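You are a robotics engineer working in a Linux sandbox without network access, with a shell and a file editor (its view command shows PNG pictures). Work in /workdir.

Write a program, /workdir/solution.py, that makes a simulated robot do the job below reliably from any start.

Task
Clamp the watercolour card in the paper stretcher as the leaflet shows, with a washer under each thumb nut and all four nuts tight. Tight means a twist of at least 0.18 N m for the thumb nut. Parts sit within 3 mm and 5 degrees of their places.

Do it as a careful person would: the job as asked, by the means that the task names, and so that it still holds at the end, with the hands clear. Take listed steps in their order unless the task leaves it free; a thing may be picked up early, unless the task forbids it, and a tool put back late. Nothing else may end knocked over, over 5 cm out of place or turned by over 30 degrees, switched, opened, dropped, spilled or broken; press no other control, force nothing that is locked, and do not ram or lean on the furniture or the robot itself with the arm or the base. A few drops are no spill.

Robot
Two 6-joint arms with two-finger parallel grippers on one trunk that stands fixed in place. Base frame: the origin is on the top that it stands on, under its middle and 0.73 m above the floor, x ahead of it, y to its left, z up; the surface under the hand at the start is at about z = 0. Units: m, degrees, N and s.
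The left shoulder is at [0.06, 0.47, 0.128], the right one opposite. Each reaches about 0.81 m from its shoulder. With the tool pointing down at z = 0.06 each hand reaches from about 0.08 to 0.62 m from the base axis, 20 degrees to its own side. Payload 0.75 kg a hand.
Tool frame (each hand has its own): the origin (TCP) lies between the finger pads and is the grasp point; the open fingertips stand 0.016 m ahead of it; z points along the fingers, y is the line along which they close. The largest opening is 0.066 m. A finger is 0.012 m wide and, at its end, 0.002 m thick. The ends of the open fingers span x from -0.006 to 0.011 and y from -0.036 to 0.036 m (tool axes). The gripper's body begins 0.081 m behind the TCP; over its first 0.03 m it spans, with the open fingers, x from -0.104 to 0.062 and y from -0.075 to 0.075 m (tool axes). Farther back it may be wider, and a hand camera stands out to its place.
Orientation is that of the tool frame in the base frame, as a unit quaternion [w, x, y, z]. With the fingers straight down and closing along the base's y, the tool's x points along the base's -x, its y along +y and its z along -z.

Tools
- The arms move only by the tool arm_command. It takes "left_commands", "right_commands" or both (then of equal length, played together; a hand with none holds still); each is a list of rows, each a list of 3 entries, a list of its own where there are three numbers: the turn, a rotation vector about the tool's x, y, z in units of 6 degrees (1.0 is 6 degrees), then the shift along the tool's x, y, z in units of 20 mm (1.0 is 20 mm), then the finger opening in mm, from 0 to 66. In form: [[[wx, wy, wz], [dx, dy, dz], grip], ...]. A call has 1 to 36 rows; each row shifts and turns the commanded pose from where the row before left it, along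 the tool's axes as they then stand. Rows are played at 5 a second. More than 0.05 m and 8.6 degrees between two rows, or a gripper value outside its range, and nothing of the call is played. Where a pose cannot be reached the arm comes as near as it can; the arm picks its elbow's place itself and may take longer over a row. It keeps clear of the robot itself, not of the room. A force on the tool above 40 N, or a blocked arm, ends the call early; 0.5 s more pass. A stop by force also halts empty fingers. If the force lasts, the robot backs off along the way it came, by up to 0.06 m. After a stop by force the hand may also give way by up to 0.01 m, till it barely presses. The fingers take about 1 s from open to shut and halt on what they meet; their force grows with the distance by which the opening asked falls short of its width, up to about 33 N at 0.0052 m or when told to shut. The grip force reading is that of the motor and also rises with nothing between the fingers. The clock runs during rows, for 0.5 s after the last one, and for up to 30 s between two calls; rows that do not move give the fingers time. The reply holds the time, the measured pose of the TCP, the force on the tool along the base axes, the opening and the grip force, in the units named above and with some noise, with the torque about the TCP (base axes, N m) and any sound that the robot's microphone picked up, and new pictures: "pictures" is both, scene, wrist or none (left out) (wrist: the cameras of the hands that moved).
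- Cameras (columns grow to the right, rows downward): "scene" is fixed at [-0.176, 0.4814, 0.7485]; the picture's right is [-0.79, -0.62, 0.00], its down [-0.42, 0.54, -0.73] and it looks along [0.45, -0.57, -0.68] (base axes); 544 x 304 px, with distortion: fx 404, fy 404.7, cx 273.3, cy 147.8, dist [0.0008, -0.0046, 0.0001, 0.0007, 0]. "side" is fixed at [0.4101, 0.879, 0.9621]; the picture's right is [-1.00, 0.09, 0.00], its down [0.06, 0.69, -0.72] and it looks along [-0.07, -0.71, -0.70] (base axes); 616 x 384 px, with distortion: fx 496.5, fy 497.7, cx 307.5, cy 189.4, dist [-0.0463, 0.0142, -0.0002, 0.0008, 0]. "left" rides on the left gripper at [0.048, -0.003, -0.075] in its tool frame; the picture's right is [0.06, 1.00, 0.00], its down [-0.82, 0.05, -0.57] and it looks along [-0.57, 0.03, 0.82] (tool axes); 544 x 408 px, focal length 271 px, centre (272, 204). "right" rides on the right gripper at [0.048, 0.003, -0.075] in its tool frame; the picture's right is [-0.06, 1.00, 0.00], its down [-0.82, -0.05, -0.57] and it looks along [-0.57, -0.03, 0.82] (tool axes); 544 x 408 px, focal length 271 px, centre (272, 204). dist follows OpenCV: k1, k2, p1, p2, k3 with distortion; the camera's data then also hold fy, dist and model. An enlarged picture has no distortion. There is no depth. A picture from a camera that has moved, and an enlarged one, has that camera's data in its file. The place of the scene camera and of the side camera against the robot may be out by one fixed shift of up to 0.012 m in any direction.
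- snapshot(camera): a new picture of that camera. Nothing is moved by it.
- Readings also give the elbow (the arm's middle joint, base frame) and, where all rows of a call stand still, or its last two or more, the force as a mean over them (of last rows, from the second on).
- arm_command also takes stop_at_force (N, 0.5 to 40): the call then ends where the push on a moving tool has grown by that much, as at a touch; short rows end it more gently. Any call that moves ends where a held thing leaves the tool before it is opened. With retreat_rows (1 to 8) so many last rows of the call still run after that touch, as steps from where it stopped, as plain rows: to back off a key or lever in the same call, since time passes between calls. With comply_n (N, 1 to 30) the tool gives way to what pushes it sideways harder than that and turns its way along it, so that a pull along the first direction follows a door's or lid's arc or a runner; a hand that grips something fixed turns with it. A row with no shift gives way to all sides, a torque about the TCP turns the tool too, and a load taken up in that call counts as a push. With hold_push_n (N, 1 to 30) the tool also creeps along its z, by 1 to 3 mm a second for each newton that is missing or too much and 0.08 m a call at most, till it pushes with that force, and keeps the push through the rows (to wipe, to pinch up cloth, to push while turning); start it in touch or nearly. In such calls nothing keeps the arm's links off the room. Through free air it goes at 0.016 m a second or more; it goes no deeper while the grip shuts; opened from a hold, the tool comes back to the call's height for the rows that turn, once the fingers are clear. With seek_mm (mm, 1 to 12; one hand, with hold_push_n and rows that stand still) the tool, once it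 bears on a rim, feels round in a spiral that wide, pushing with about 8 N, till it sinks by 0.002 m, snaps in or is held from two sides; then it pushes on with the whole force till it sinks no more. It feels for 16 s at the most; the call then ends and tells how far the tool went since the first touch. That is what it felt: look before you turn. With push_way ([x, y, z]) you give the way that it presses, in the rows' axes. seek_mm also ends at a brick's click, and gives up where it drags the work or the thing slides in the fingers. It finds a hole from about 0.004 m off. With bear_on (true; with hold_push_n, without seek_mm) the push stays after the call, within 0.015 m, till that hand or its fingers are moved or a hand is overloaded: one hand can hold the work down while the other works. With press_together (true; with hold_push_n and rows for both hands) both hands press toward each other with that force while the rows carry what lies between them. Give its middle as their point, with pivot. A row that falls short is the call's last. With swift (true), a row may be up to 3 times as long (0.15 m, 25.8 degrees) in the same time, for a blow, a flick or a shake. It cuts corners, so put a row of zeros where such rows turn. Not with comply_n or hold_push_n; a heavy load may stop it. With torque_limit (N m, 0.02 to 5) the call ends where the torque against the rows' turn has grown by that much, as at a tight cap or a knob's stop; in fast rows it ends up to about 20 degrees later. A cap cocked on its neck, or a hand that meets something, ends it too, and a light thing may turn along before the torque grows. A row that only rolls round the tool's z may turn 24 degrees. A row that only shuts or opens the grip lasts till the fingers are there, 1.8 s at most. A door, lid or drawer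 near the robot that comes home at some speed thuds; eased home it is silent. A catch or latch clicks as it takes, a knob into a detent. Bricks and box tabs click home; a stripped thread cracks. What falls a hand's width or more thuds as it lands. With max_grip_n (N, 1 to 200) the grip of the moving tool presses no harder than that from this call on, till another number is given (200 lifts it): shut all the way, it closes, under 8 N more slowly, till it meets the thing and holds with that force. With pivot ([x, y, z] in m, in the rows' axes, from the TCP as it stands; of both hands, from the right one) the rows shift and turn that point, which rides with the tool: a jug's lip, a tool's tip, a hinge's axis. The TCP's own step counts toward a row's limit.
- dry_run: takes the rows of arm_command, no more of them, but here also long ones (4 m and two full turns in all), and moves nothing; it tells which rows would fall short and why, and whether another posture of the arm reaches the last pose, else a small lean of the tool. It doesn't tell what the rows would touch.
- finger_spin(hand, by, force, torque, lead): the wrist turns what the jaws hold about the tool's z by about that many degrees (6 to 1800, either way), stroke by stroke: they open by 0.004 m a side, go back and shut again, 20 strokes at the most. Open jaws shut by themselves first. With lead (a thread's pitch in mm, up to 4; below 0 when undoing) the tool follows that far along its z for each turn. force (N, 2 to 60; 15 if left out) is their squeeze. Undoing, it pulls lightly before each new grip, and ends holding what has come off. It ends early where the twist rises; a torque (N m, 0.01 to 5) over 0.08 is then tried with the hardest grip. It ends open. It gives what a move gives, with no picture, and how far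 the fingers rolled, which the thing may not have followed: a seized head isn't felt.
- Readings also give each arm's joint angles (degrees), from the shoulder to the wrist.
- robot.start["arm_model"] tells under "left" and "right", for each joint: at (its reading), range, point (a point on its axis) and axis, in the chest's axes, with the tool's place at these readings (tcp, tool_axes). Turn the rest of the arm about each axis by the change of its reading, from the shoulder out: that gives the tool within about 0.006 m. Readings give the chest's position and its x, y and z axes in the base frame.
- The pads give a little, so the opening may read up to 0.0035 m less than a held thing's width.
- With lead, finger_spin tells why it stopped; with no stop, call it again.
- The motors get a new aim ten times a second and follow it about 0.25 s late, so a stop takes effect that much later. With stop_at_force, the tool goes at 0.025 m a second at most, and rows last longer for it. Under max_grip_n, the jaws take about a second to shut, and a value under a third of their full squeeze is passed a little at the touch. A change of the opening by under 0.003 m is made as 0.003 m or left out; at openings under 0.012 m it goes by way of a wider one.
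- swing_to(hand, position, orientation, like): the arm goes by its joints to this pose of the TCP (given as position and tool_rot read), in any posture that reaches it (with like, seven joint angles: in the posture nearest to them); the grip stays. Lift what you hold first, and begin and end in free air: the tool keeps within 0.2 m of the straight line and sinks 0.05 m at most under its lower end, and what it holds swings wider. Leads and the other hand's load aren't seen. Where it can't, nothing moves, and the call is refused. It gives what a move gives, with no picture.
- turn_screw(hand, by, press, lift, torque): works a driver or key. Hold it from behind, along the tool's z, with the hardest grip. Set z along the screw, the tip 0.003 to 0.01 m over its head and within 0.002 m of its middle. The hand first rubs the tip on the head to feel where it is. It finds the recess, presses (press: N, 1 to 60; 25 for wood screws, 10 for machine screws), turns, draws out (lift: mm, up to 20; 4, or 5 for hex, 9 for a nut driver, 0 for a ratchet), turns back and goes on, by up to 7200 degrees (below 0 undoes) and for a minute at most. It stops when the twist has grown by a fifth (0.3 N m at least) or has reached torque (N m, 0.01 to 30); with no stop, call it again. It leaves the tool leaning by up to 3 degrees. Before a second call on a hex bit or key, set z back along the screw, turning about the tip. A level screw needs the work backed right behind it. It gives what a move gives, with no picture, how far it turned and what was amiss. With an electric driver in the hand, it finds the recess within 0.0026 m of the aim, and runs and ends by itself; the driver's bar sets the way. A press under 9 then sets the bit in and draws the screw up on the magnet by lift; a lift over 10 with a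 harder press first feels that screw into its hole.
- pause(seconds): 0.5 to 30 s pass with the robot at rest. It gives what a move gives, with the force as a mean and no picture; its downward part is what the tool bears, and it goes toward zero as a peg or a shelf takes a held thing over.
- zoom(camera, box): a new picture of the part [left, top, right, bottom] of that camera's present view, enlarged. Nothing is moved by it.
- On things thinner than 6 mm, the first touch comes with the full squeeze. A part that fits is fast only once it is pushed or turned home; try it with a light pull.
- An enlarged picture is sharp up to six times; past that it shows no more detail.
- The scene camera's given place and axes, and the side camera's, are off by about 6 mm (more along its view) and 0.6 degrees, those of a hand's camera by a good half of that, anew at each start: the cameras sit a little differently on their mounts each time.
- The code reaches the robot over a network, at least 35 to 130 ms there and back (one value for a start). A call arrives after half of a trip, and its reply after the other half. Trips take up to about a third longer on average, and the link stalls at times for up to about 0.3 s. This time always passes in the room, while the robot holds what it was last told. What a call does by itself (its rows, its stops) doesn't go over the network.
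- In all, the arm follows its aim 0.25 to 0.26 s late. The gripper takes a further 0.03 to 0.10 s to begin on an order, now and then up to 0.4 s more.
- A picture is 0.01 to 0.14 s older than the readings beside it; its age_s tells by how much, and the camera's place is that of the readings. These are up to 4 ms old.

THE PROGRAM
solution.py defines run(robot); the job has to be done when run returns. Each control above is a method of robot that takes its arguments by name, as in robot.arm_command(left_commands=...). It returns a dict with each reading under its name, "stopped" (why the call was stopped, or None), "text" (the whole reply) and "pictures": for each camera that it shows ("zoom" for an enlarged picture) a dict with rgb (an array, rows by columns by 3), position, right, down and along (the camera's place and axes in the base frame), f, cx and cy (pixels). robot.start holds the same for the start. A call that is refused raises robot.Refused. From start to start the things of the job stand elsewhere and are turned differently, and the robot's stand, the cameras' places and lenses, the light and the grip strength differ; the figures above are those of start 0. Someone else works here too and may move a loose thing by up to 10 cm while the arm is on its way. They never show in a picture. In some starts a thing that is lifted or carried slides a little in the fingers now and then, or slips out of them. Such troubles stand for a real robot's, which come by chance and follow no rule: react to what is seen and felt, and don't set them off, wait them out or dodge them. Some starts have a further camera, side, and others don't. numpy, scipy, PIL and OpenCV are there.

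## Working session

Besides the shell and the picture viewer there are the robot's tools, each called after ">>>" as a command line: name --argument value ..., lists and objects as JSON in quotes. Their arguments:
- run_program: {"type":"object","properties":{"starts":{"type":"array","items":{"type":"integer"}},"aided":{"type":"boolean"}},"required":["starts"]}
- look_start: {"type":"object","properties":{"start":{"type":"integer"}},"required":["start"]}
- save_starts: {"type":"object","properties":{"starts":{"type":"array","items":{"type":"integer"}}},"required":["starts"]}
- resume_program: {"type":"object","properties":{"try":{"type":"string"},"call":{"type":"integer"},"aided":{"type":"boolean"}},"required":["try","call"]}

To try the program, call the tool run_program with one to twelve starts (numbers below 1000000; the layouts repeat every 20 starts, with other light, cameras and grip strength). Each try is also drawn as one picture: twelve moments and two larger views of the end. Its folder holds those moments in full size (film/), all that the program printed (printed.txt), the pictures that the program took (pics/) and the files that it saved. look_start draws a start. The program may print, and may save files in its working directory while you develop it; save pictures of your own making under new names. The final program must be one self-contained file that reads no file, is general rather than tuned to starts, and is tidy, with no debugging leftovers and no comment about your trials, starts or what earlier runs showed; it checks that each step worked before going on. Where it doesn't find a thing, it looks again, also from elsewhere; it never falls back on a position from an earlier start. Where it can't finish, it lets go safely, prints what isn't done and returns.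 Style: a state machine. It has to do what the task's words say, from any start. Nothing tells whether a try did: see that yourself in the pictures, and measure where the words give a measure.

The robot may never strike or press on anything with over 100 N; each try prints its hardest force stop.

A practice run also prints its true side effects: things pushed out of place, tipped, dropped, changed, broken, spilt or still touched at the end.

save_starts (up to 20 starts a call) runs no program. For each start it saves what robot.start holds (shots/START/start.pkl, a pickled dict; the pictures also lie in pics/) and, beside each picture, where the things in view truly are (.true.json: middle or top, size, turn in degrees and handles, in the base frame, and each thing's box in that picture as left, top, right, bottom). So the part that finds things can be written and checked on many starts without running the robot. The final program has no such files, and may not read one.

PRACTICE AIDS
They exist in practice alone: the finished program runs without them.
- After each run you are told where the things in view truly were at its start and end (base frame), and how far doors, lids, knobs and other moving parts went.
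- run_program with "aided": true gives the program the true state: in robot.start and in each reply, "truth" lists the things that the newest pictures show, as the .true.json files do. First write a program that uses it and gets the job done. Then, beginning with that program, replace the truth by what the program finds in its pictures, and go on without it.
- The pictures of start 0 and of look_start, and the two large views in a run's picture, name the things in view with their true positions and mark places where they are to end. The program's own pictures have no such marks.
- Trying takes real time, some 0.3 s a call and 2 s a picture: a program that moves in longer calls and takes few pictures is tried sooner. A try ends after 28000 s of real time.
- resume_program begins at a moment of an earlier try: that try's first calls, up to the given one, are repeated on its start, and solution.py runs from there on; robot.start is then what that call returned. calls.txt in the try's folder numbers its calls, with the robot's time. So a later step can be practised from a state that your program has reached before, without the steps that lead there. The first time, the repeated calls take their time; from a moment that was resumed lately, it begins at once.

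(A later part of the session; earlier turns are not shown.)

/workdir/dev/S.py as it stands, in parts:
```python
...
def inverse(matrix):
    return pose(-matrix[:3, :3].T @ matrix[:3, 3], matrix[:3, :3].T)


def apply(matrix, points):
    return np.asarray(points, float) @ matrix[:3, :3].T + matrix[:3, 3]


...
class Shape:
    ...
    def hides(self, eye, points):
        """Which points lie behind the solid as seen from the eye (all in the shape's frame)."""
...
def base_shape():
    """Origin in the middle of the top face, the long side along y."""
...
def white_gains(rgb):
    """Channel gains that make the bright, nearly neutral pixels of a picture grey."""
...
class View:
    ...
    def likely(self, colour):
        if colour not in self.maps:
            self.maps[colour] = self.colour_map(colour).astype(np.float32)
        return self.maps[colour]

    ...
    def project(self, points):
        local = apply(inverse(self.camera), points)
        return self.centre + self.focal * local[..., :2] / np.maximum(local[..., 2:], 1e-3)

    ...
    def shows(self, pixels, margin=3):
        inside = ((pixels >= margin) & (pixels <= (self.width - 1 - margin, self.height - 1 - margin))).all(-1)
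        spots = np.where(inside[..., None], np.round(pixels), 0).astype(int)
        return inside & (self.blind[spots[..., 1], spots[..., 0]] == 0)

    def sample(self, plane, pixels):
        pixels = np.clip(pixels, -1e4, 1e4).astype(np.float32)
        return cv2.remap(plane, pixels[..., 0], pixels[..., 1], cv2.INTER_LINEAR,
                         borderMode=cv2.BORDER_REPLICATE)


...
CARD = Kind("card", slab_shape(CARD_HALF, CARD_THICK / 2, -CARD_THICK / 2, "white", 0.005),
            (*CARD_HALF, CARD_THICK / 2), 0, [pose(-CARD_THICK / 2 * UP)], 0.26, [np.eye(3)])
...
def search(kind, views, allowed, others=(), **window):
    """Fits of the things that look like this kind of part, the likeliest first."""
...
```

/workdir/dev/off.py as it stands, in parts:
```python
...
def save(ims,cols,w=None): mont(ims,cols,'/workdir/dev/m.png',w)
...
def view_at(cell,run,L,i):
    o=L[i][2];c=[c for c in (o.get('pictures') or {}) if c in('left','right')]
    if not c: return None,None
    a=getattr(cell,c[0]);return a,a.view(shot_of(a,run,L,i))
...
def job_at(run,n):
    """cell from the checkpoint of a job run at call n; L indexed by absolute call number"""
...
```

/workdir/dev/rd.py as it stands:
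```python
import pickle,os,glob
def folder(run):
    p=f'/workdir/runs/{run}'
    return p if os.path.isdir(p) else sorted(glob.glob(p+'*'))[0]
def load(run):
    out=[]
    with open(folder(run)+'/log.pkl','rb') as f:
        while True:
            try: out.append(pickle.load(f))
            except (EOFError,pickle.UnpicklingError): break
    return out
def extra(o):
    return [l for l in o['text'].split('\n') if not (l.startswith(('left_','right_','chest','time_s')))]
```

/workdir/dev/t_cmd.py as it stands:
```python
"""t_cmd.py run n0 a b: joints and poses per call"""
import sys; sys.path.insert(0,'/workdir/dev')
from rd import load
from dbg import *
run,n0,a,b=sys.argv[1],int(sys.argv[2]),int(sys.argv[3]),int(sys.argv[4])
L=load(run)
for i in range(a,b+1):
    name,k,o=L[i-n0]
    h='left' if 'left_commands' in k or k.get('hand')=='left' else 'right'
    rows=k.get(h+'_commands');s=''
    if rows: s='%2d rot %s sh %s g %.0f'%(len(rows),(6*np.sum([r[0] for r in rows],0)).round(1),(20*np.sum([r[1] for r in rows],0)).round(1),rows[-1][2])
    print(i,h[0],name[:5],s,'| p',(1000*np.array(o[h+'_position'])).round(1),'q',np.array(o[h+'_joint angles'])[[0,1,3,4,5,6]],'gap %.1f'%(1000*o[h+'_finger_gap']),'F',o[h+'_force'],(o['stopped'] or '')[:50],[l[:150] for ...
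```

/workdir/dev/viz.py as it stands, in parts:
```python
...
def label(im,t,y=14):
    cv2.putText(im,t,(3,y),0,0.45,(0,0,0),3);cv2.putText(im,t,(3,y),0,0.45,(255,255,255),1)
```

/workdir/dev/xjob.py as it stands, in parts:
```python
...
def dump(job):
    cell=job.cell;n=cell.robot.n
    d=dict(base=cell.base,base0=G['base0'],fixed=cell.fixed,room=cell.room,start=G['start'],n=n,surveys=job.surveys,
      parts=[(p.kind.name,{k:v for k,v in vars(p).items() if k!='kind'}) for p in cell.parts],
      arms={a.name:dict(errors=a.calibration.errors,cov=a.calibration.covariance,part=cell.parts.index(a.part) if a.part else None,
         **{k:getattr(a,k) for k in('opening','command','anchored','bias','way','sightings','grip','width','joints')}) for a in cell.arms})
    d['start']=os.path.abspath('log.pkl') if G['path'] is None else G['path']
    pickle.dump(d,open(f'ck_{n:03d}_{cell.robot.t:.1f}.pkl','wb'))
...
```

```bash
cd /workdir/dev; cut -c1-170 ../runs/026_start32/out.txt | sed -n '22,110p'
```

```text
   candidate short bar 0.55 0.12 [ 375.07 -351.06   30.54]
   candidate thumb nut 0.87 0.90 [256.23 310.45  20.47]
   candidate thumb nut 0.78 0.80 [529.32 269.2   20.46]
   candidate thumb nut 0.69 0.48 [194.21  66.44   7.25]
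   candidate thumb nut 0.64 0.01 [ 555.65 -576.3    16.62]
   candidate thumb nut 0.60 0.37 [161.8  343.94   6.9 ]
   candidate washer 0.89 0.84 [316.88 180.44  21.83]
   candidate washer 0.87 0.79 [316.02 351.9   22.3 ]
   candidate washer 0.87 0.76 [316.6  237.94  20.41]
   candidate washer 0.86 0.80 [316.23 294.89  21.94]
   candidate washer 0.55 0.44 [ 456.31 -306.     14.31]
   candidate washer 0.28 0.12 [ 400.6  -292.14   11.93]
   candidate washer 0.20 0.06 [ 326.45 -289.17   15.52]
   candidate washer 0.20 0.08 [ 380.57 -282.33   24.01]
   candidate washer 0.18 0.03 [ 349.54 -286.51   18.95]
[51 t=258 r=225 c=93] CHOOSE 
[51 t=258 r=225 c=93] INSPECT card [436. 267.  41.]
   inspect card [436.58 266.93  40.95] tilt 0 0.92 [0.87 0.98]
[53 t=298 r=235 c=94] PLAN 
   move left cost 43 seat 0 pitch 90 [-11.09   0.   108.86] [377.21 -13.29  35.  ]
[53 t=298 r=238 c=96] TAKE 
   check card 0.82 0.35 [ 0.06 -0.03 -0.15 -0.04 -0.01 -0.02]     TRUE err [ 0.1  0.  -0.1] dyaw -0.1 tilt 0/0 [0.42, 0.272, 0.041] #54
   before [-0.24 -0.1  -0.41 -0.02 -0.76  0.45] [0.7 0.5 2.5]
   check card 0.70 0.31 [ 0.97 -0.05 -0.77  0.86  1.93  1.14]     TRUE err [1.  2.  1.1] dyaw -0.8 tilt 1/0 [0.42, 0.272, 0.041] #55
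   under [ 0.01  0.23  0.1   0.55  0.92 -2.4 ] [ 4.8 -7.  -2.2]
   scooped [-0.62  0.19  0.33  0.21 -0.65  0.74] [-4.8  7.9  0.7]
   shut gap 0.5
TROUBLE the left arm cannot reach that far
[58 t=315 r=246 c=96] RECOVER 
   over [ 0.29 -0.16 -0.01 -0.6   0.25 -0.1 ] [ 1.4 -1.   1.6]
   down [ 0.06  0.55 -0.19 -1.78  0.07 -0.64] [-0.6  0.7  2.7]
   out [0.01 0.26 0.07 0.59 0.15 0.58] [ 0.3  0.2 -4. ]
   out [-0.14  0.08 -0.25 -0.54 -1.    0.93] [-4.2  3.   0. ]
[68 t=338 r=263 c=99] CHOOSE 
[68 t=338 r=263 c=99] INSPECT card [377. -13.  35.]
   inspect card [379.14  -0.56  38.48] tilt 2 0.37 [0.29 0.49]
TROUBLE a card is not where it was seen
[72 t=360 r=271 c=100] RECOVER 
[72 t=360 r=271 c=100] CHOOSE 
[72 t=360 r=271 c=100] SURVEY 
   candidate card 0.48 0.01 [ 509.75 -508.19   43.07]
   candidate card 0.45 0.01 [ 382.91 -510.22   44.32]
   candidate card 0.43 0.01 [565.58 261.73  48.87]
   candidate card 0.53 0.04 [ 366.2  -534.16   25.34]
   candidate card 0.48 0.01 [127.79 159.5   37.33]
   candidate card 0.48 0.02 [ 504.27 -516.35   33.19]
[88 t=425 r=300 c=106] CHOOSE 
[88 t=425 r=300 c=106] SURVEY 
   candidate card 0.53 0.01 [ 365.71 -538.9    44.12]
   candidate card 0.48 0.02 [ 514.71 -508.76   50.3 ]
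   candidate card 0.29 0.00 [ 99.74 200.88  38.09]
TROUBLE the right arm was stopped on its way
[104 t=485 r=323 c=110] RECOVER 
[105 t=485 r=323 c=110] CHOOSE 
[105 t=485 r=323 c=110] SURVEY 
   candidate card 0.52 0.02 [ 412.05 -528.63   22.49]
   candidate card 0.50 0.02 [120.23 173.49  37.31]
   candidate card 0.48 0.00 [ 518.71 -500.73   38.08]
   candidate card 0.52 0.02 [ 403.17 -531.43   31.49]
   candidate card 0.48 0.04 [ 214.56 -600.29   30.7 ]
   candidate card 0.45 0.02 [131.75 170.11  30.25]
[121 t=537 r=347 c=116] CHOOSE 
[121 t=537 r=347 c=116] SURVEY 
   candidate card 0.51 0.00 [ 554.79 -487.11   44.92]
   candidate card 0.49 0.02 [120.51 173.03  36.44]
   candidate card 0.48 0.02 [ 414.43 -503.95   40.63]
   candidate card 0.54 0.03 [ 423.97 -499.61   34.87]
   candidate card 0.53 0.03 [ 536.44 -487.29   53.24]
   candidate card 0.45 0.02 [125.64 170.56  30.61]
[137 t=598 r=374 c=121] CHOOSE 
[137 t=598 r=374 c=121] SURVEY 
   candidate card 0.58 0.05 [ 428.76 -492.59   31.43]
   candidate card 0.47 0.01 [ 564.52 -498.78   36.86]
   candidate card 0.47 0.01 [120.22 172.53  36.89]
   candidate card 0.79 0.81 [379.45   0.18  36.58]
   candidate card 0.50 0.04 [ 367.01 -528.47   20.35]
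   candidate card 0.45 0.02 [130.52 171.17  35.47]
[153 t=653 r=401 c=127] CHOOSE 
[153 t=653 r=401 c=127] INSPECT card [379.   0.  37.]
   inspect card [380.21  -0.89  36.53] tilt 1 0.91 [0.97 0.93]
[157 t=672 r=407 c=128] VERIFY 
   base 0.83 0.70 285 [ 0.   -0.   -0.02 -0.61  0.85  0.04]
   seated? 0.36 0.43 2 [ 1.46  1.33 -1.73  2.5  11.87  3.31]     TRUE err [-0.1 -0.3  2.3] dyaw -0.7 tilt 2/1 [0.362, 0.005, 0.036] #161
   base 0.85 0.56 216 [ 0.   -0.    0.15  0.23 -0.79  0.06]
   seated? 0.56 0.36 2 [ 0.58  0.23 -1.56  2.96 12.69  1.72]     TRUE err [ 0.6 -0.2  0.8] dyaw -0.4 tilt 1/1 [0.362, 0.005, 0.036] #164
[164 t=706 r=418 c=129] NUDGE 
   touch [ 0.38 -0.28  0.02 -0.25  1.51 -4.98] [ 3.9  5.9 10.6]
   dragged [ 0.53 -0.01 -0.01 -0.32  2.    3.39] [ 2.7  5.2 12.6]
[173 t=719 r=428 c=129] CHOOSE 
```

```bash
cd /workdir/dev; cut -c1-190 ../runs/026_start32/out.txt | sed -n '1,14p;110,130p'; python3 t_cmd.py 026_start32 0 57 69 | cut -c1-250; python3 t_cmd.py 026_start32 0 103 105 | cut -c1-300; cat t_pics.py
```

```text
[0 t=0 r=0 c=1] LOCATE 
[0 t=0 r=3 c=3] CALIBRATE 
   calibrated left [1.34 0.25 0.39 0.68 1.55 0.42 0.64 0.56 0.62 0.56 0.47 0.45 0.3  0.43]
TROUBLE the right hand's camera cannot make out the stretcher's base
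[26 t=110 r=94 c=24] RECOVER 
[26 t=110 r=94 c=24] CALIBRATE 
TROUBLE the right hand's camera cannot make out the stretcher's base
[37 t=172 r=141 c=42] RECOVER 
[37 t=172 r=141 c=42] CALIBRATE 
   calibrated right [0.58 1.76 0.44 0.58 0.73 0.77 0.82 0.85 0.98 0.92 0.6 ]
[47 t=230 r=181 c=64] SURVEY 
   candidate card 0.80 0.69 [435.92 267.    41.03]
   candidate card 0.50 0.07 [ 299.19 -501.91   23.33]
   candidate card 0.47 0.03 [ 425.47 -501.54    8.14]
[173 t=719 r=428 c=129] CHOOSE 
[173 t=719 r=428 c=129] VERIFY 
   base 0.96 0.87 213 [ 0.   -0.   -0.07 -0.06 -0.26  0.  ]
   seated? 0.50 0.51 2 [ 0.65  0.28 -0.73  0.38  2.47  1.02]     TRUE err [-0.1 -0.7  0.1] dyaw 0.3 tilt 1/0 [0.36, -0.005, 0.036] #175
   base 0.91 0.90 318 [ 0.   -0.    0.01  0.54  0.41  0.19]
   seated? 0.35 0.42 2 [ 0.55 -0.08 -0.85 -0.25  2.58  0.87]     TRUE err [-0.2 -0.2  0.2] dyaw 0.2 tilt 1/0 [0.36, -0.005, 0.036] #177
TROUBLE the card is not at its place
[177 t=737 r=435 c=131] RECOVER 
[177 t=737 r=435 c=131] RELOCATE 
   refound base 0.78 0.78 306 [-0.    0.01  0.07  0.08 -0.64 -0.18]
[179 t=744 r=439 c=131] CHOOSE 
[179 t=744 r=439 c=131] INSPECT card [377. -13.  35.]
   inspect card [377.32 -10.57  36.01] tilt 0 0.47 [0.66 0.3 ]
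TROUBLE a card is not where it was seen
[181 t=756 r=445 c=133] RECOVER 
[181 t=756 r=445 c=133] CHOOSE 
END [('long bar', False), ('long bar', False), ('short bar', False), ('short bar', False), ('thumb nut', False), ('thumb nut', False), ('thumb nut', False), ('thumb nut', False), ('washer', 
57 l arm_c 10 rot [-28.2  -0.3   6.6] sh [ -4.1  38.5 -26.4] g 30 | p [391.  181.2  98.4] q [ 58.   52.4  56.5 -49.5 122.8  43. ] gap 29.9 F [-4.8, 7.9, 0.7]  []
58 l arm_c  2 rot [0. 0. 0.] sh [0. 0. 0.] g 0 | p [391.3 181.2  98.7] q [ 58.   52.5  56.5 -49.7 122.8  42.9] gap 0.5 F [-2.3, 2.7, 0.0]  []
59 l arm_c 36 rot [ 24.1 134.3 -74.3] sh [ 287.3  287.1 -115. ] g 0 | p [269.9 164.  455.4] q [ 27.7   7.9  87.9 109.5 112.8 146.7] gap 0.5 F [6.3, -3.1, 0.5]  []
60 l arm_c 11 rot [ 48.4  34.  -33.3] sh [  80.8 -349.1  -41.6] g 0 | p [395.6  93.4 148. ] q [ 27.6  21.2 104.6  85.7  63.5 151.5] gap 0.5 F [0.8, -0.1, 1.5]  []
61 l arm_c  2 rot [-0.2 -0.5  0.6] sh [-3.9 -9.7  8. ] g 0 | p [393.5  92.4 134.5] q [ 27.8  22.6 105.4  86.9  63.4 148.9] gap 0.5 F [0.7, 0.5, 1.1]  []
62 l arm_c  2 rot [-0.5  0.3  0.4] sh [-1.5 10.3 -3.1] g 0 | p [392.7  91.8 134.5] q [ 28.   22.6 105.4  86.9  63.3 149. ] gap 0.5 F [6.1, -1.8, -3.5]  []
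63 l arm_c  3 rot [ 0.6 -0.2 -0.6] sh [  1.6 -37.9  11.8] g 0 | p [391.1  92.1 105.8] q [ 28.   25.7 106.9  89.2  62.8 144. ] gap 0.5 F [1.4, -1.0, 1.6]  []
64 l arm_c  3 rot [-0.3 -0.3 -0.1] sh [-0.3 -5.1  1.9] g 0 | p [389.7  92.2  98.9] q [ 28.   26.7 107.1  89.8  63.3 143.3] gap 0.5 F [-0.6, 0.7, 2.7]  []
65 l arm_c  2 rot [0. 0. 0.] sh [0. 0. 0.] g 30 | p [390.4  91.7 100. ] q [ 28.   26.7 107.1  90.3  63.4 142.5] gap 30.4 F [-0.2, -0.2, 2.1]  []
66 l arm_c  3 rot [-0.5  0.7  1.3] sh [ 3.6 25.5 -2.3] g 30 | p [392.5  87.9 111.6] q [ 28.4  25.6 106.   89.2  62.8 145.5] gap 30.4 F [0.3, 0.2, -4.0]  []
67 l arm_c  5 rot [19.4 -0.3 -3.8] sh [  1.4 -34.5  16.3] g 30 | p [391.5  88.3  83.1] q [ 32.1  24.4 100.8  66.7  53.5 167. ] gap 30.4 F [-4.2, 3.0, 0.0]  []
68 l arm_c  3 rot [-0.4  0.   0.1] sh [ -1.    3.5 -36.7] g 30 | p [395.2 109.5 102.1] q [ 29.2  21.5 101.6  64.5  57.1 168.2] gap 30.4 F [4.5, -3.6, -2.4]  []
69 l arm_c 33 rot [ -5. -40. 176.] sh [-115.4  163.2 -245.9] g 30 | p [300.3 430.6 243.1] q [  9.  -22.1 109.4   0.4  92.3   9.2] gap 30.4 F [3.8, -0.9, 1.7]  []
103 r arm_c 16 rot [ 22.6  -1.9 -77.6] sh [ -52.7 -137.    -7.8] g 66 | p [ 304.8 -454.2  271.9] q [ 16.2 -17.6 101.7 -15.9 102.9 -60.7] gap 66.0 F [-3.8, 0.6, -3.4]  []
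104 r arm_c 14 rot [ 18.2  -3.7 -57.8] sh [-126.8   81.5  -41.9] g 66 | p [ 253.3 -377.6  276.8] q [ 40.7 -25.9 107.4 -16.7 101.8 -70.5] gap 66.0 F [1.1, -0.5, 0.2] stopped in row 10 (right hand): the arm was blocke []
105 r swing  | p [ 252.9 -377.2  276.7] q [ 40.7 -25.9 107.4 -16.5 101.8 -70.3] gap 66.0 F [1.6, -1.2, -0.7]  []
"""t_pics.py run n0 [crop] calls..."""
from off import *
run=sys.argv[1];L=load(run);n0=int(sys.argv[2]);ims=[];a=sys.argv[3:];crop=a[0]=='crop';a=a[crop:]
for i in map(int,a):
    o=with_rgb(run,i-n0,L[i-n0][2])
    for c,p in (o.get('pictures') or {}).items():
        im=np.ascontiguousarray(p['rgb'][...,::-1])
        if crop: im=cv2.resize(im[50:250,152:392],None,fx=2,fy=2,interpolation=cv2.INTER_CUBIC)
        label(im,f'{i} {c}');ims.append(im)
    print(i,L[i-n0][0],o['stopped'],'gap',o.get('left_finger_gap'),o.get('right_finger_gap'))
save(ims,min(len(ims),3 if len(ims)<10 else 4),400 if len(ims)<10 else 320)
```

```bash
cd /workdir/dev; python3 t_pics.py 026_start32 0 16 17 18 19 20 21 70 71 160 161 175 177 >/dev/null
```

```text
(no output)
```

View /workdir/dev/m.png

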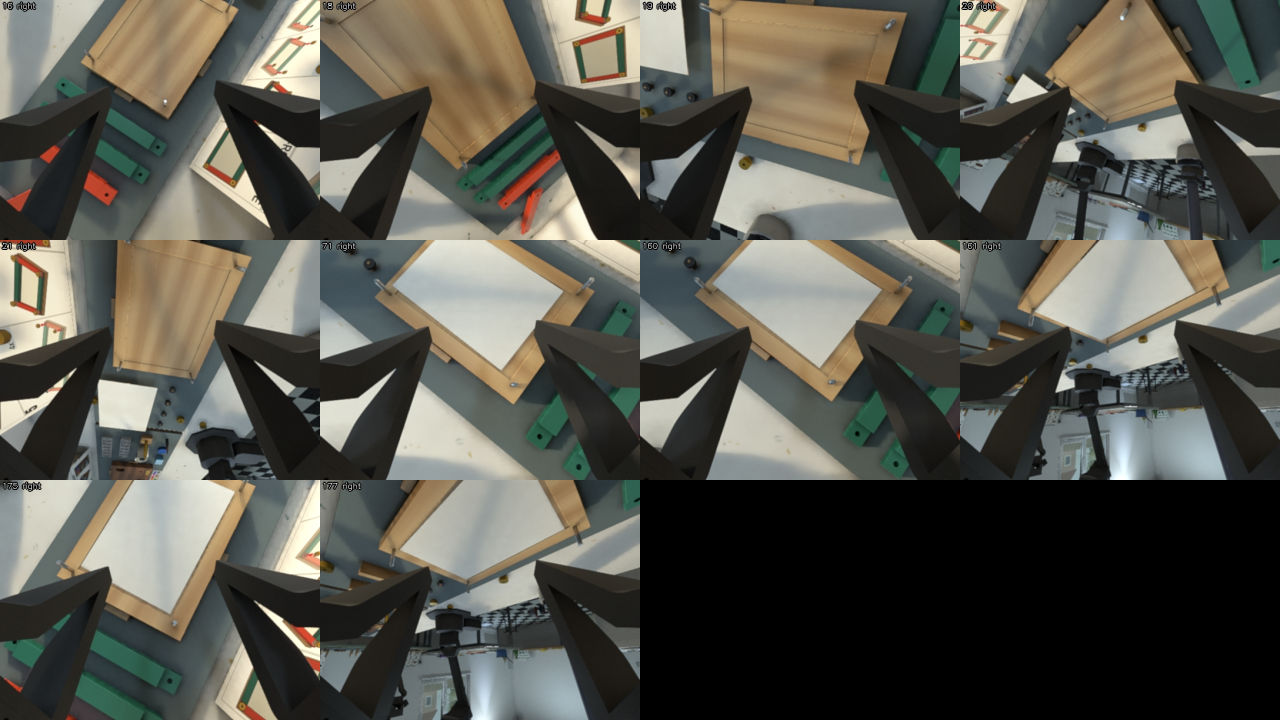

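```bash
cd /workdir/dev; cat > t_col.py <<'EOF'
from off import *
run=sys.argv[1];L=load(run);n=int(sys.argv[2]);cell=job_at(run,n);ims=[]
print([a.gains for a in cell.arms])
for i in map(int,sys.argv[4:]):
    if i==0: a=cell.right;v=a.frame
    else: a,v=view_at(cell,run,L,i)
    if v is None: continue
    print(i,a.name,white_gains(np.uint8(v.image/a.gains)))
    im=np.ascontiguousarray(np.clip(v.image,0,255)[...,::-1].astype(np.uint8));label(im,str(i));ims.append(im)
    for c in sys.argv[3].split(','): ims.append(cv2.cvtColor(np.uint8(255*v.likely(c)),cv2.COLOR_GRAY2BGR))
save(ims,2*(1+len(sys.argv[3].split(','))),220)
EOF
python3 t_col.py 026_start32 51 white,wood 0 16 18 19 21 71 161 175
```

```text
[array([1.01, 1.  , 1.06]), array([0.96, 1.  , 1.13])]
0 right [0.96 1.   1.13]
16 right [0.99 1.   1.08]
18 right [0.96 1.   1.13]
19 right [1.   1.   1.06]
21 right [1.   1.   1.07]
71 right [1.   1.   1.05]
161 right [1.03 1.   1.03]
175 right [1.   1.   1.05]
```

View /workdir/dev/m.png

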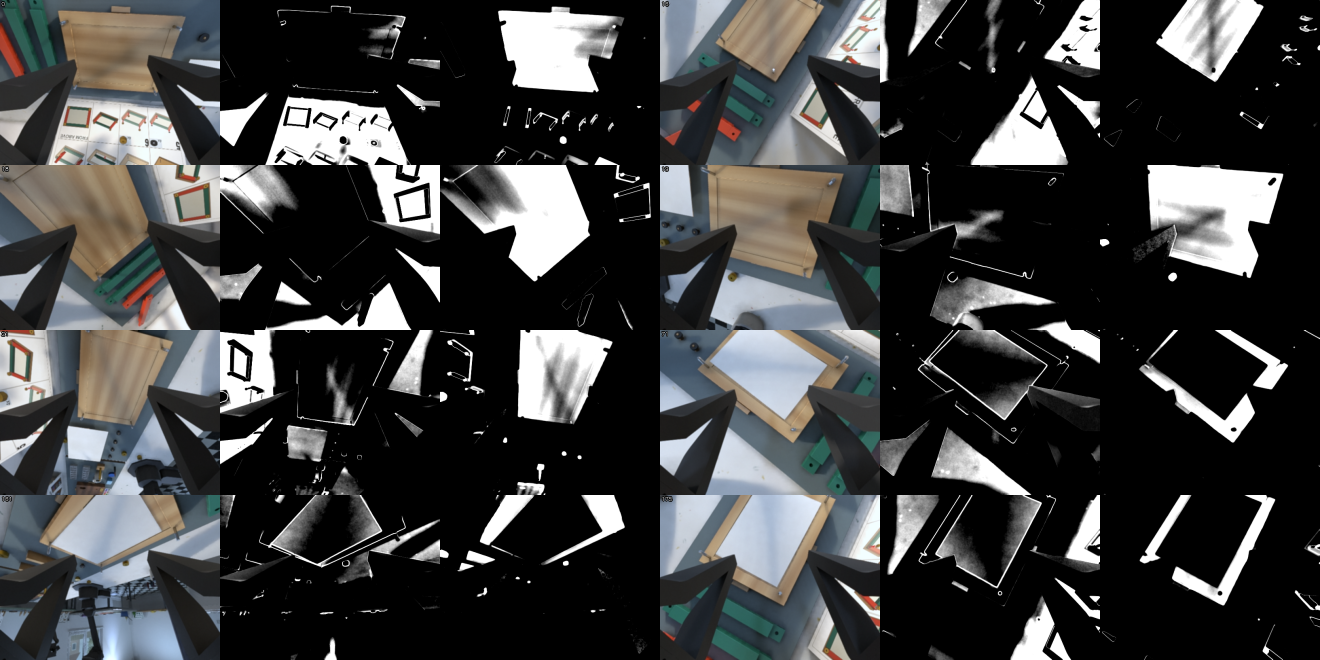

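```bash
cd /workdir/dev; cat > t_tint.py <<'EOF'
from off import *
import os
out={}
for d in sorted(glob.glob('/workdir/runs/02[56]_start*')):
    run=d.split('/')[-1];n=int(sorted(glob.glob(d+'/ck_*'))[0].split('ck_')[1][:3]);cell=job_at(run,n);L=load(run)[:n+1]
    card=[p for p in cell.parts if p.kind is CARD][0]
    g=lambda a,b,z:np.array([(x,y,z) for x in np.linspace(-a,a,15) for y in np.linspace(-b,b,15)])
    ring=g(.15,.17,-.024);ring=ring[(np.abs(ring[:,0])>.125)|(np.abs(ring[:,1])>.155)]
    S_=dict(wood=apply(cell.base,g(.09,.12,0)),board=apply(cell.base,ring),card=apply(card.place,g(.06,.09,0)))
    T={}
    for i in range(1,n+1):
        a,v=view_at(cell,run,L,i)
        if v is None: continue
        for k,P in S_.items():
            px=v.project(P);ok=v.shows(px)&((P-v.camera[:3,3])@v.camera[:3,2]>0)
            if k=='board': ok&=~cell.base_shape.hides(apply(inverse(cell.base),v.camera[:3,3]),apply(inverse(cell.base),P))
            if ok.sum()>20:
                c=v.sample(v.image/a.gains.astype(np.float32),px[ok][None])[0]+5
                T.setdefault((a.name,k),[]).append(np.c_[np.log(c[:,::2]/c[:,1:2]),c[:,1]])
    for a in cell.arms:
        s=f'{run:12} {a.name[0]} gain {-np.log(a.gains[::2])}'
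        for k in S_:
            if (a.name,k) in T:
                A=np.concatenate(T[a.name,k]);m=np.array([np.median(t,0) for t in T[a.name,k]]);out[run,a.name,k]=A
                s+=f' {k} {np.median(A,0)[:2]} L{np.median(A[:,2]):.0f} rb{np.percentile(A[:,0]-A[:,1],[5,95])}'
        print(s,flush=True)
pickle.dump(out,open('tints.pkl','wb'))
EOF
python3 t_tint.py
```

```text
025_start0   l gain [ 0.07 -0.08] wood [ 0.26 -0.39] L155 rb[0.57 0.72] board [-0.05 -0.03] L107 rb[-0.04  0.45] card [ 0.   -0.03] L259 rb[0.   0.16]
025_start0   r gain [-0.01 -0.05] wood [ 0.17 -0.32] L157 rb[0.37 0.6 ] board [-0.13  0.01] L105 rb[-0.17  0.15] card [-0.03 -0.01] L230 rb[-0.02  0.  ]
025_start1   l gain [ 0.06 -0.12] wood [ 0.27 -0.43] L125 rb[0.62 0.77] board [-0.04 -0.06] L87 rb[-0.01  0.54] card [ 0.07 -0.11] L214 rb[0.17 0.19]
025_start1   r gain [ 0.02 -0.09] wood [ 0.22 -0.38] L130 rb[0.49 0.69] board [-0.08 -0.03] L85 rb[-0.09  0.03] card [ 0.03 -0.08] L205 rb[0.1  0.12]
025_start11  l gain [ 0.02 -0.07] wood [ 0.25 -0.42] L149 rb[0.57 0.76] board [-0.07 -0.04] L100 rb[-0.1   0.55] card [ 0.02 -0.06] L220 rb[0.07 0.13]
025_start11  r gain [ 0.04 -0.09] wood [ 0.23 -0.41] L159 rb[0.54 0.78] board [-0.07 -0.06] L103 rb[-0.08  0.57] card [ 0.02 -0.08] L225 rb[0.09 0.12]
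025_start12  l gain [ 0.02 -0.05] wood [ 0.22 -0.35] L130 rb[0.5  0.64] board [-0.1   0.01] L89 rb[-0.13  0.32] card [ 0.02 -0.04] L220 rb[0.05 0.08]
025_start12  r gain [-0.04  0.01] wood [ 0.13 -0.25] L153 rb[0.3  0.49] board [-0.17  0.07] L102 rb[-0.26  0.06] card [-0.05  0.01] L230 rb[-0.06 -0.06]
025_start13  l gain [-0.04  0.01] wood [ 0.16 -0.3 ] L125 rb[0.38 0.53] board [-0.17  0.07] L90 rb[-0.26  0.02] card [-0.04  0.01] L219 rb[-0.06 -0.03]
025_start13  r gain [-0.02 -0.  ] wood [ 0.16 -0.26] L161 rb[0.32 0.52] board [-0.15  0.08] L108 rb[-0.24 -0.01] card [-0.02  0.01] L247 rb[-0.04  0.  ]
025_start15  l gain [ 0.01 -0.05] wood [ 0.21 -0.36] L142 rb[0.49 0.64] board [-0.1   0.01] L99 rb[-0.13  0.36] card [ 0.01 -0.04] L232 rb[0.03 0.08]
025_start15  r gain [ 0.02 -0.08] wood [ 0.2  -0.34] L173 rb[0.43 0.65] board [-0.09 -0.02] L116 rb[-0.1   0.28] card [ 0.   -0.03] L258 rb[-0.    0.06]
025_start4   l gain [ 0.05 -0.11] wood [ 0.25 -0.43] L139 rb[0.63 0.75] board [-0.05 -0.07] L91 rb[-0.34  0.55] card [ 0.05 -0.11] L228 rb[0.11 0.18]
025_start4   r gain [ 0.03 -0.05] wood [ 0.21 -0.34] L142 rb[0.44 0.64] board [-0.09  0.  ] L87 rb[-0.43  0.54] card [ 0.01 -0.04] L231 rb[0.05 0.06]
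025_start9   l gain [ 0.06 -0.01] wood [ 0.24 -0.31] L155 rb[0.47 0.63] board [-0.07  0.06] L108 rb[-0.14  0.41] card [0.04 0.  ] L249 rb[0.01 0.1 ]
025_start9   r gain [ 0.01 -0.02] wood [ 0.19 -0.27] L139 rb[0.37 0.58] board [-0.12  0.06] L95 rb[-0.19  0.05] card [-0.  0.] L210 rb[-0.  0.]
026_start21  l gain [ 0.02 -0.04] wood [ 0.22 -0.36] L128 rb[0.52 0.66] board [-0.1   0.01] L93 rb[-0.12  0.44] card [ 0.02 -0.04] L248 rb[-0.    0.08]
026_start21  r gain [ 0.04 -0.05] wood [ 0.22 -0.34] L146 rb[0.45 0.65] board [-0.09  0.  ] L99 rb[-0.11 -0.05] card [ 0.03 -0.04] L234 rb[0.06 0.07]
026_start24  l gain [ 0.01 -0.01] wood [ 0.2  -0.32] L157 rb[0.46 0.59] board [-0.11  0.04] L105 rb[-0.51  0.49] card [-0.  0.] L220 rb[-0.01  0.05]
026_start24  r gain [ 0.02 -0.05] wood [ 0.2  -0.31] L162 rb[0.4  0.63] board [-0.1   0.01] L102 rb[-0.42  0.38] card [ 0.   -0.02] L246 rb[0.02 0.04]
026_start25  l gain [-0.01 -0.05] wood [ 0.19 -0.36] L132 rb[0.46 0.61] board [-0.13  0.01] L93 rb[-0.16  0.43] card [-0.02 -0.04] L241 rb[0.02 0.05]
026_start25  r gain [ 0.03 -0.09] wood [ 0.21 -0.38] L149 rb[0.48 0.69] board [-0.09 -0.04] L99 rb[-0.07  0.25] card [ 0.02 -0.08] L248 rb[0.09 0.11]
026_start29  l gain [ 0.03 -0.08] wood [ 0.22 -0.39] L153 rb[0.55 0.69] board [-0.09 -0.03] L108 rb[-0.08  0.48] card [ 0.02 -0.06] L246 rb[0.05 0.13]
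026_start29  r gain [ 0.02 -0.08] wood [ 0.19 -0.34] L175 rb[0.43 0.63] board [-0.11 -0.02] L120 rb[-0.11  0.41] card [ 0.   -0.03] L259 rb[-0.    0.06]
026_start31  l gain [ 0.02 -0.1 ] wood [ 0.22 -0.42] L127 rb[0.57 0.71] board [-0.09 -0.05] L89 rb[-0.06  0.52] card [ 0.02 -0.1 ] L227 rb[0.11 0.14]
026_start31  r gain [ 0.04 -0.07] wood [ 0.21 -0.34] L143 rb[0.46 0.67] board [-0.09 -0.01] L93 rb[-0.09  0.04] card [ 0.02 -0.06] L224 rb[0.08 0.09]
026_start32  l gain [-0.01 -0.06] wood [ 0.21 -0.37] L120 rb[0.41 0.68] board [-0.11 -0.02] L84 rb[-0.25  0.07] card [ 0.01 -0.08] L229 rb[0.07 0.11]
026_start32  r gain [ 0.04 -0.12] wood [ 0.18 -0.33] L132 rb[0.37 0.64] board [-0.12  0.  ] L90 rb[-0.3   0.15] card [ 0.   -0.07] L232 rb[0.05 0.08]
026_start36  l gain [ 0.05 -0.08] wood [ 0.25 -0.4 ] L131 rb[0.57 0.72] board [-0.07 -0.03] L92 rb[-0.06  0.39] card [ 0.04 -0.08] L224 rb[0.12 0.14]
026_start36  r gain [ 0.08 -0.08] wood [ 0.25 -0.35] L148 rb[0.51 0.72] board [-0.05 -0.02] L103 rb[-0.04  0.27] card [ 0.06 -0.07] L227 rb[0.12 0.14]
026_start39  l gain [ 0.06 -0.13] wood [ 0.29 -0.46] L125 rb[0.65 0.83] board [-0.03 -0.07] L82 rb[-0.    0.63] card [ 0.06 -0.12] L203 rb[0.17 0.21]
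026_start39  r gain [ 0.04 -0.1 ] wood [ 0.23 -0.39] L139 rb[0.52 0.76] board [-0.07 -0.04] L91 rb[-0.07  0.44] card [ 0.02 -0.09] L211 rb[0.1  0.12]
```

```bash
cd /workdir/dev; python3 - <<'EOF'
from off import *
import re
L=load('026_start32')
for i in (103,104,105): print(i,L[i][2]['stopped'],L[i][2]['right_elbow'],L[i][2]['right_joint angles'])
m=L[0][2]['arm_model']['right'];print({k:np.round(v,3).tolist() for k,v in m.items()})
for d in sorted(glob.glob('/workdir/runs/02[56]_start*')):
    run=d.split('/')[-1];L=load(run);K=int(run.split('start')[1])
    E=np.array([o['right_elbow'] for _,_,o in L if 'right_elbow' in o]);F=np.array([o['left_elbow'] for _,_,o in L if 'right_elbow' in o])
    print(run,'yb',truth.yb(K),'right elbow min y %.3f min x %.3f'%(E[:,1].min(),E[:,0].min()),'left max y %.3f min x %.3f'%(F[:,1].max(),F[:,0].min()))
    for i,(n,k,o) in enumerate(L):
        if o.get('stopped') and not re.search('torque|left the tool',o['stopped']): print('    ',i,o['stopped'][:140])
    del L
EOF
```

```text
103 None [0.0279, -0.4791, 0.4321] [16.2, -17.6, 0.0, 101.7, -15.9, 102.9, -60.7]
104 stopped in row 10 (right hand): the arm was blocked (upper arm on something outside); the commanded pose is now the measured one [0.001, -0.52, 0.4241] [40.7, -25.9, 0.0, 107.4, -16.7, 101.8, -70.5]
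105 None [0.001, -0.52, 0.4241] [40.7, -25.9, 0.0, 107.4, -16.5, 101.8, -70.3]Traceback (most recent call last):
  File "<stdin>", line 5, in <module>
    return _wrapfunc(a, 'round', decimals=decimals, out=out)
    return _wrapit(obj, method, *args, **kwds)
    result = getattr(arr, method)(*args, **kwds)
numpy._core._exceptions._UFuncOutputCastingError: Cannot cast ufunc 'multiply' output from dtype('float64') to dtype('bool') with casting rule 'same_kind'
```

```bash
cd /workdir && wc -l dev/src/* && ls runs | tail -20
```

```text
    58 dev/src/00_head.py
   100 dev/src/10_geometry.py
   201 dev/src/20_shapes.py
   246 dev/src/30_vision.py
   129 dev/src/40_kinematics.py
   228 dev/src/50_arm.py
    39 dev/src/55_room.py
   111 dev/src/58_parts.py
   136 dev/src/60_finding.py
   207 dev/src/70_cell.py
   210 dev/src/72_eyes.py
   184 dev/src/75_plan.py
   212 dev/src/80_hands.py
   125 dev/src/82_card.py
   100 dev/src/85_nuts.py
   193 dev/src/90_job.py
  2479 total
021_start6
022_start6
023_start6
024_start6
025_start0
025_start1
025_start11
025_start12
025_start13
025_start15
025_start4
025_start9
026_start21
026_start24
026_start25
026_start29
026_start31
026_start32
026_start36
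026_start39
```

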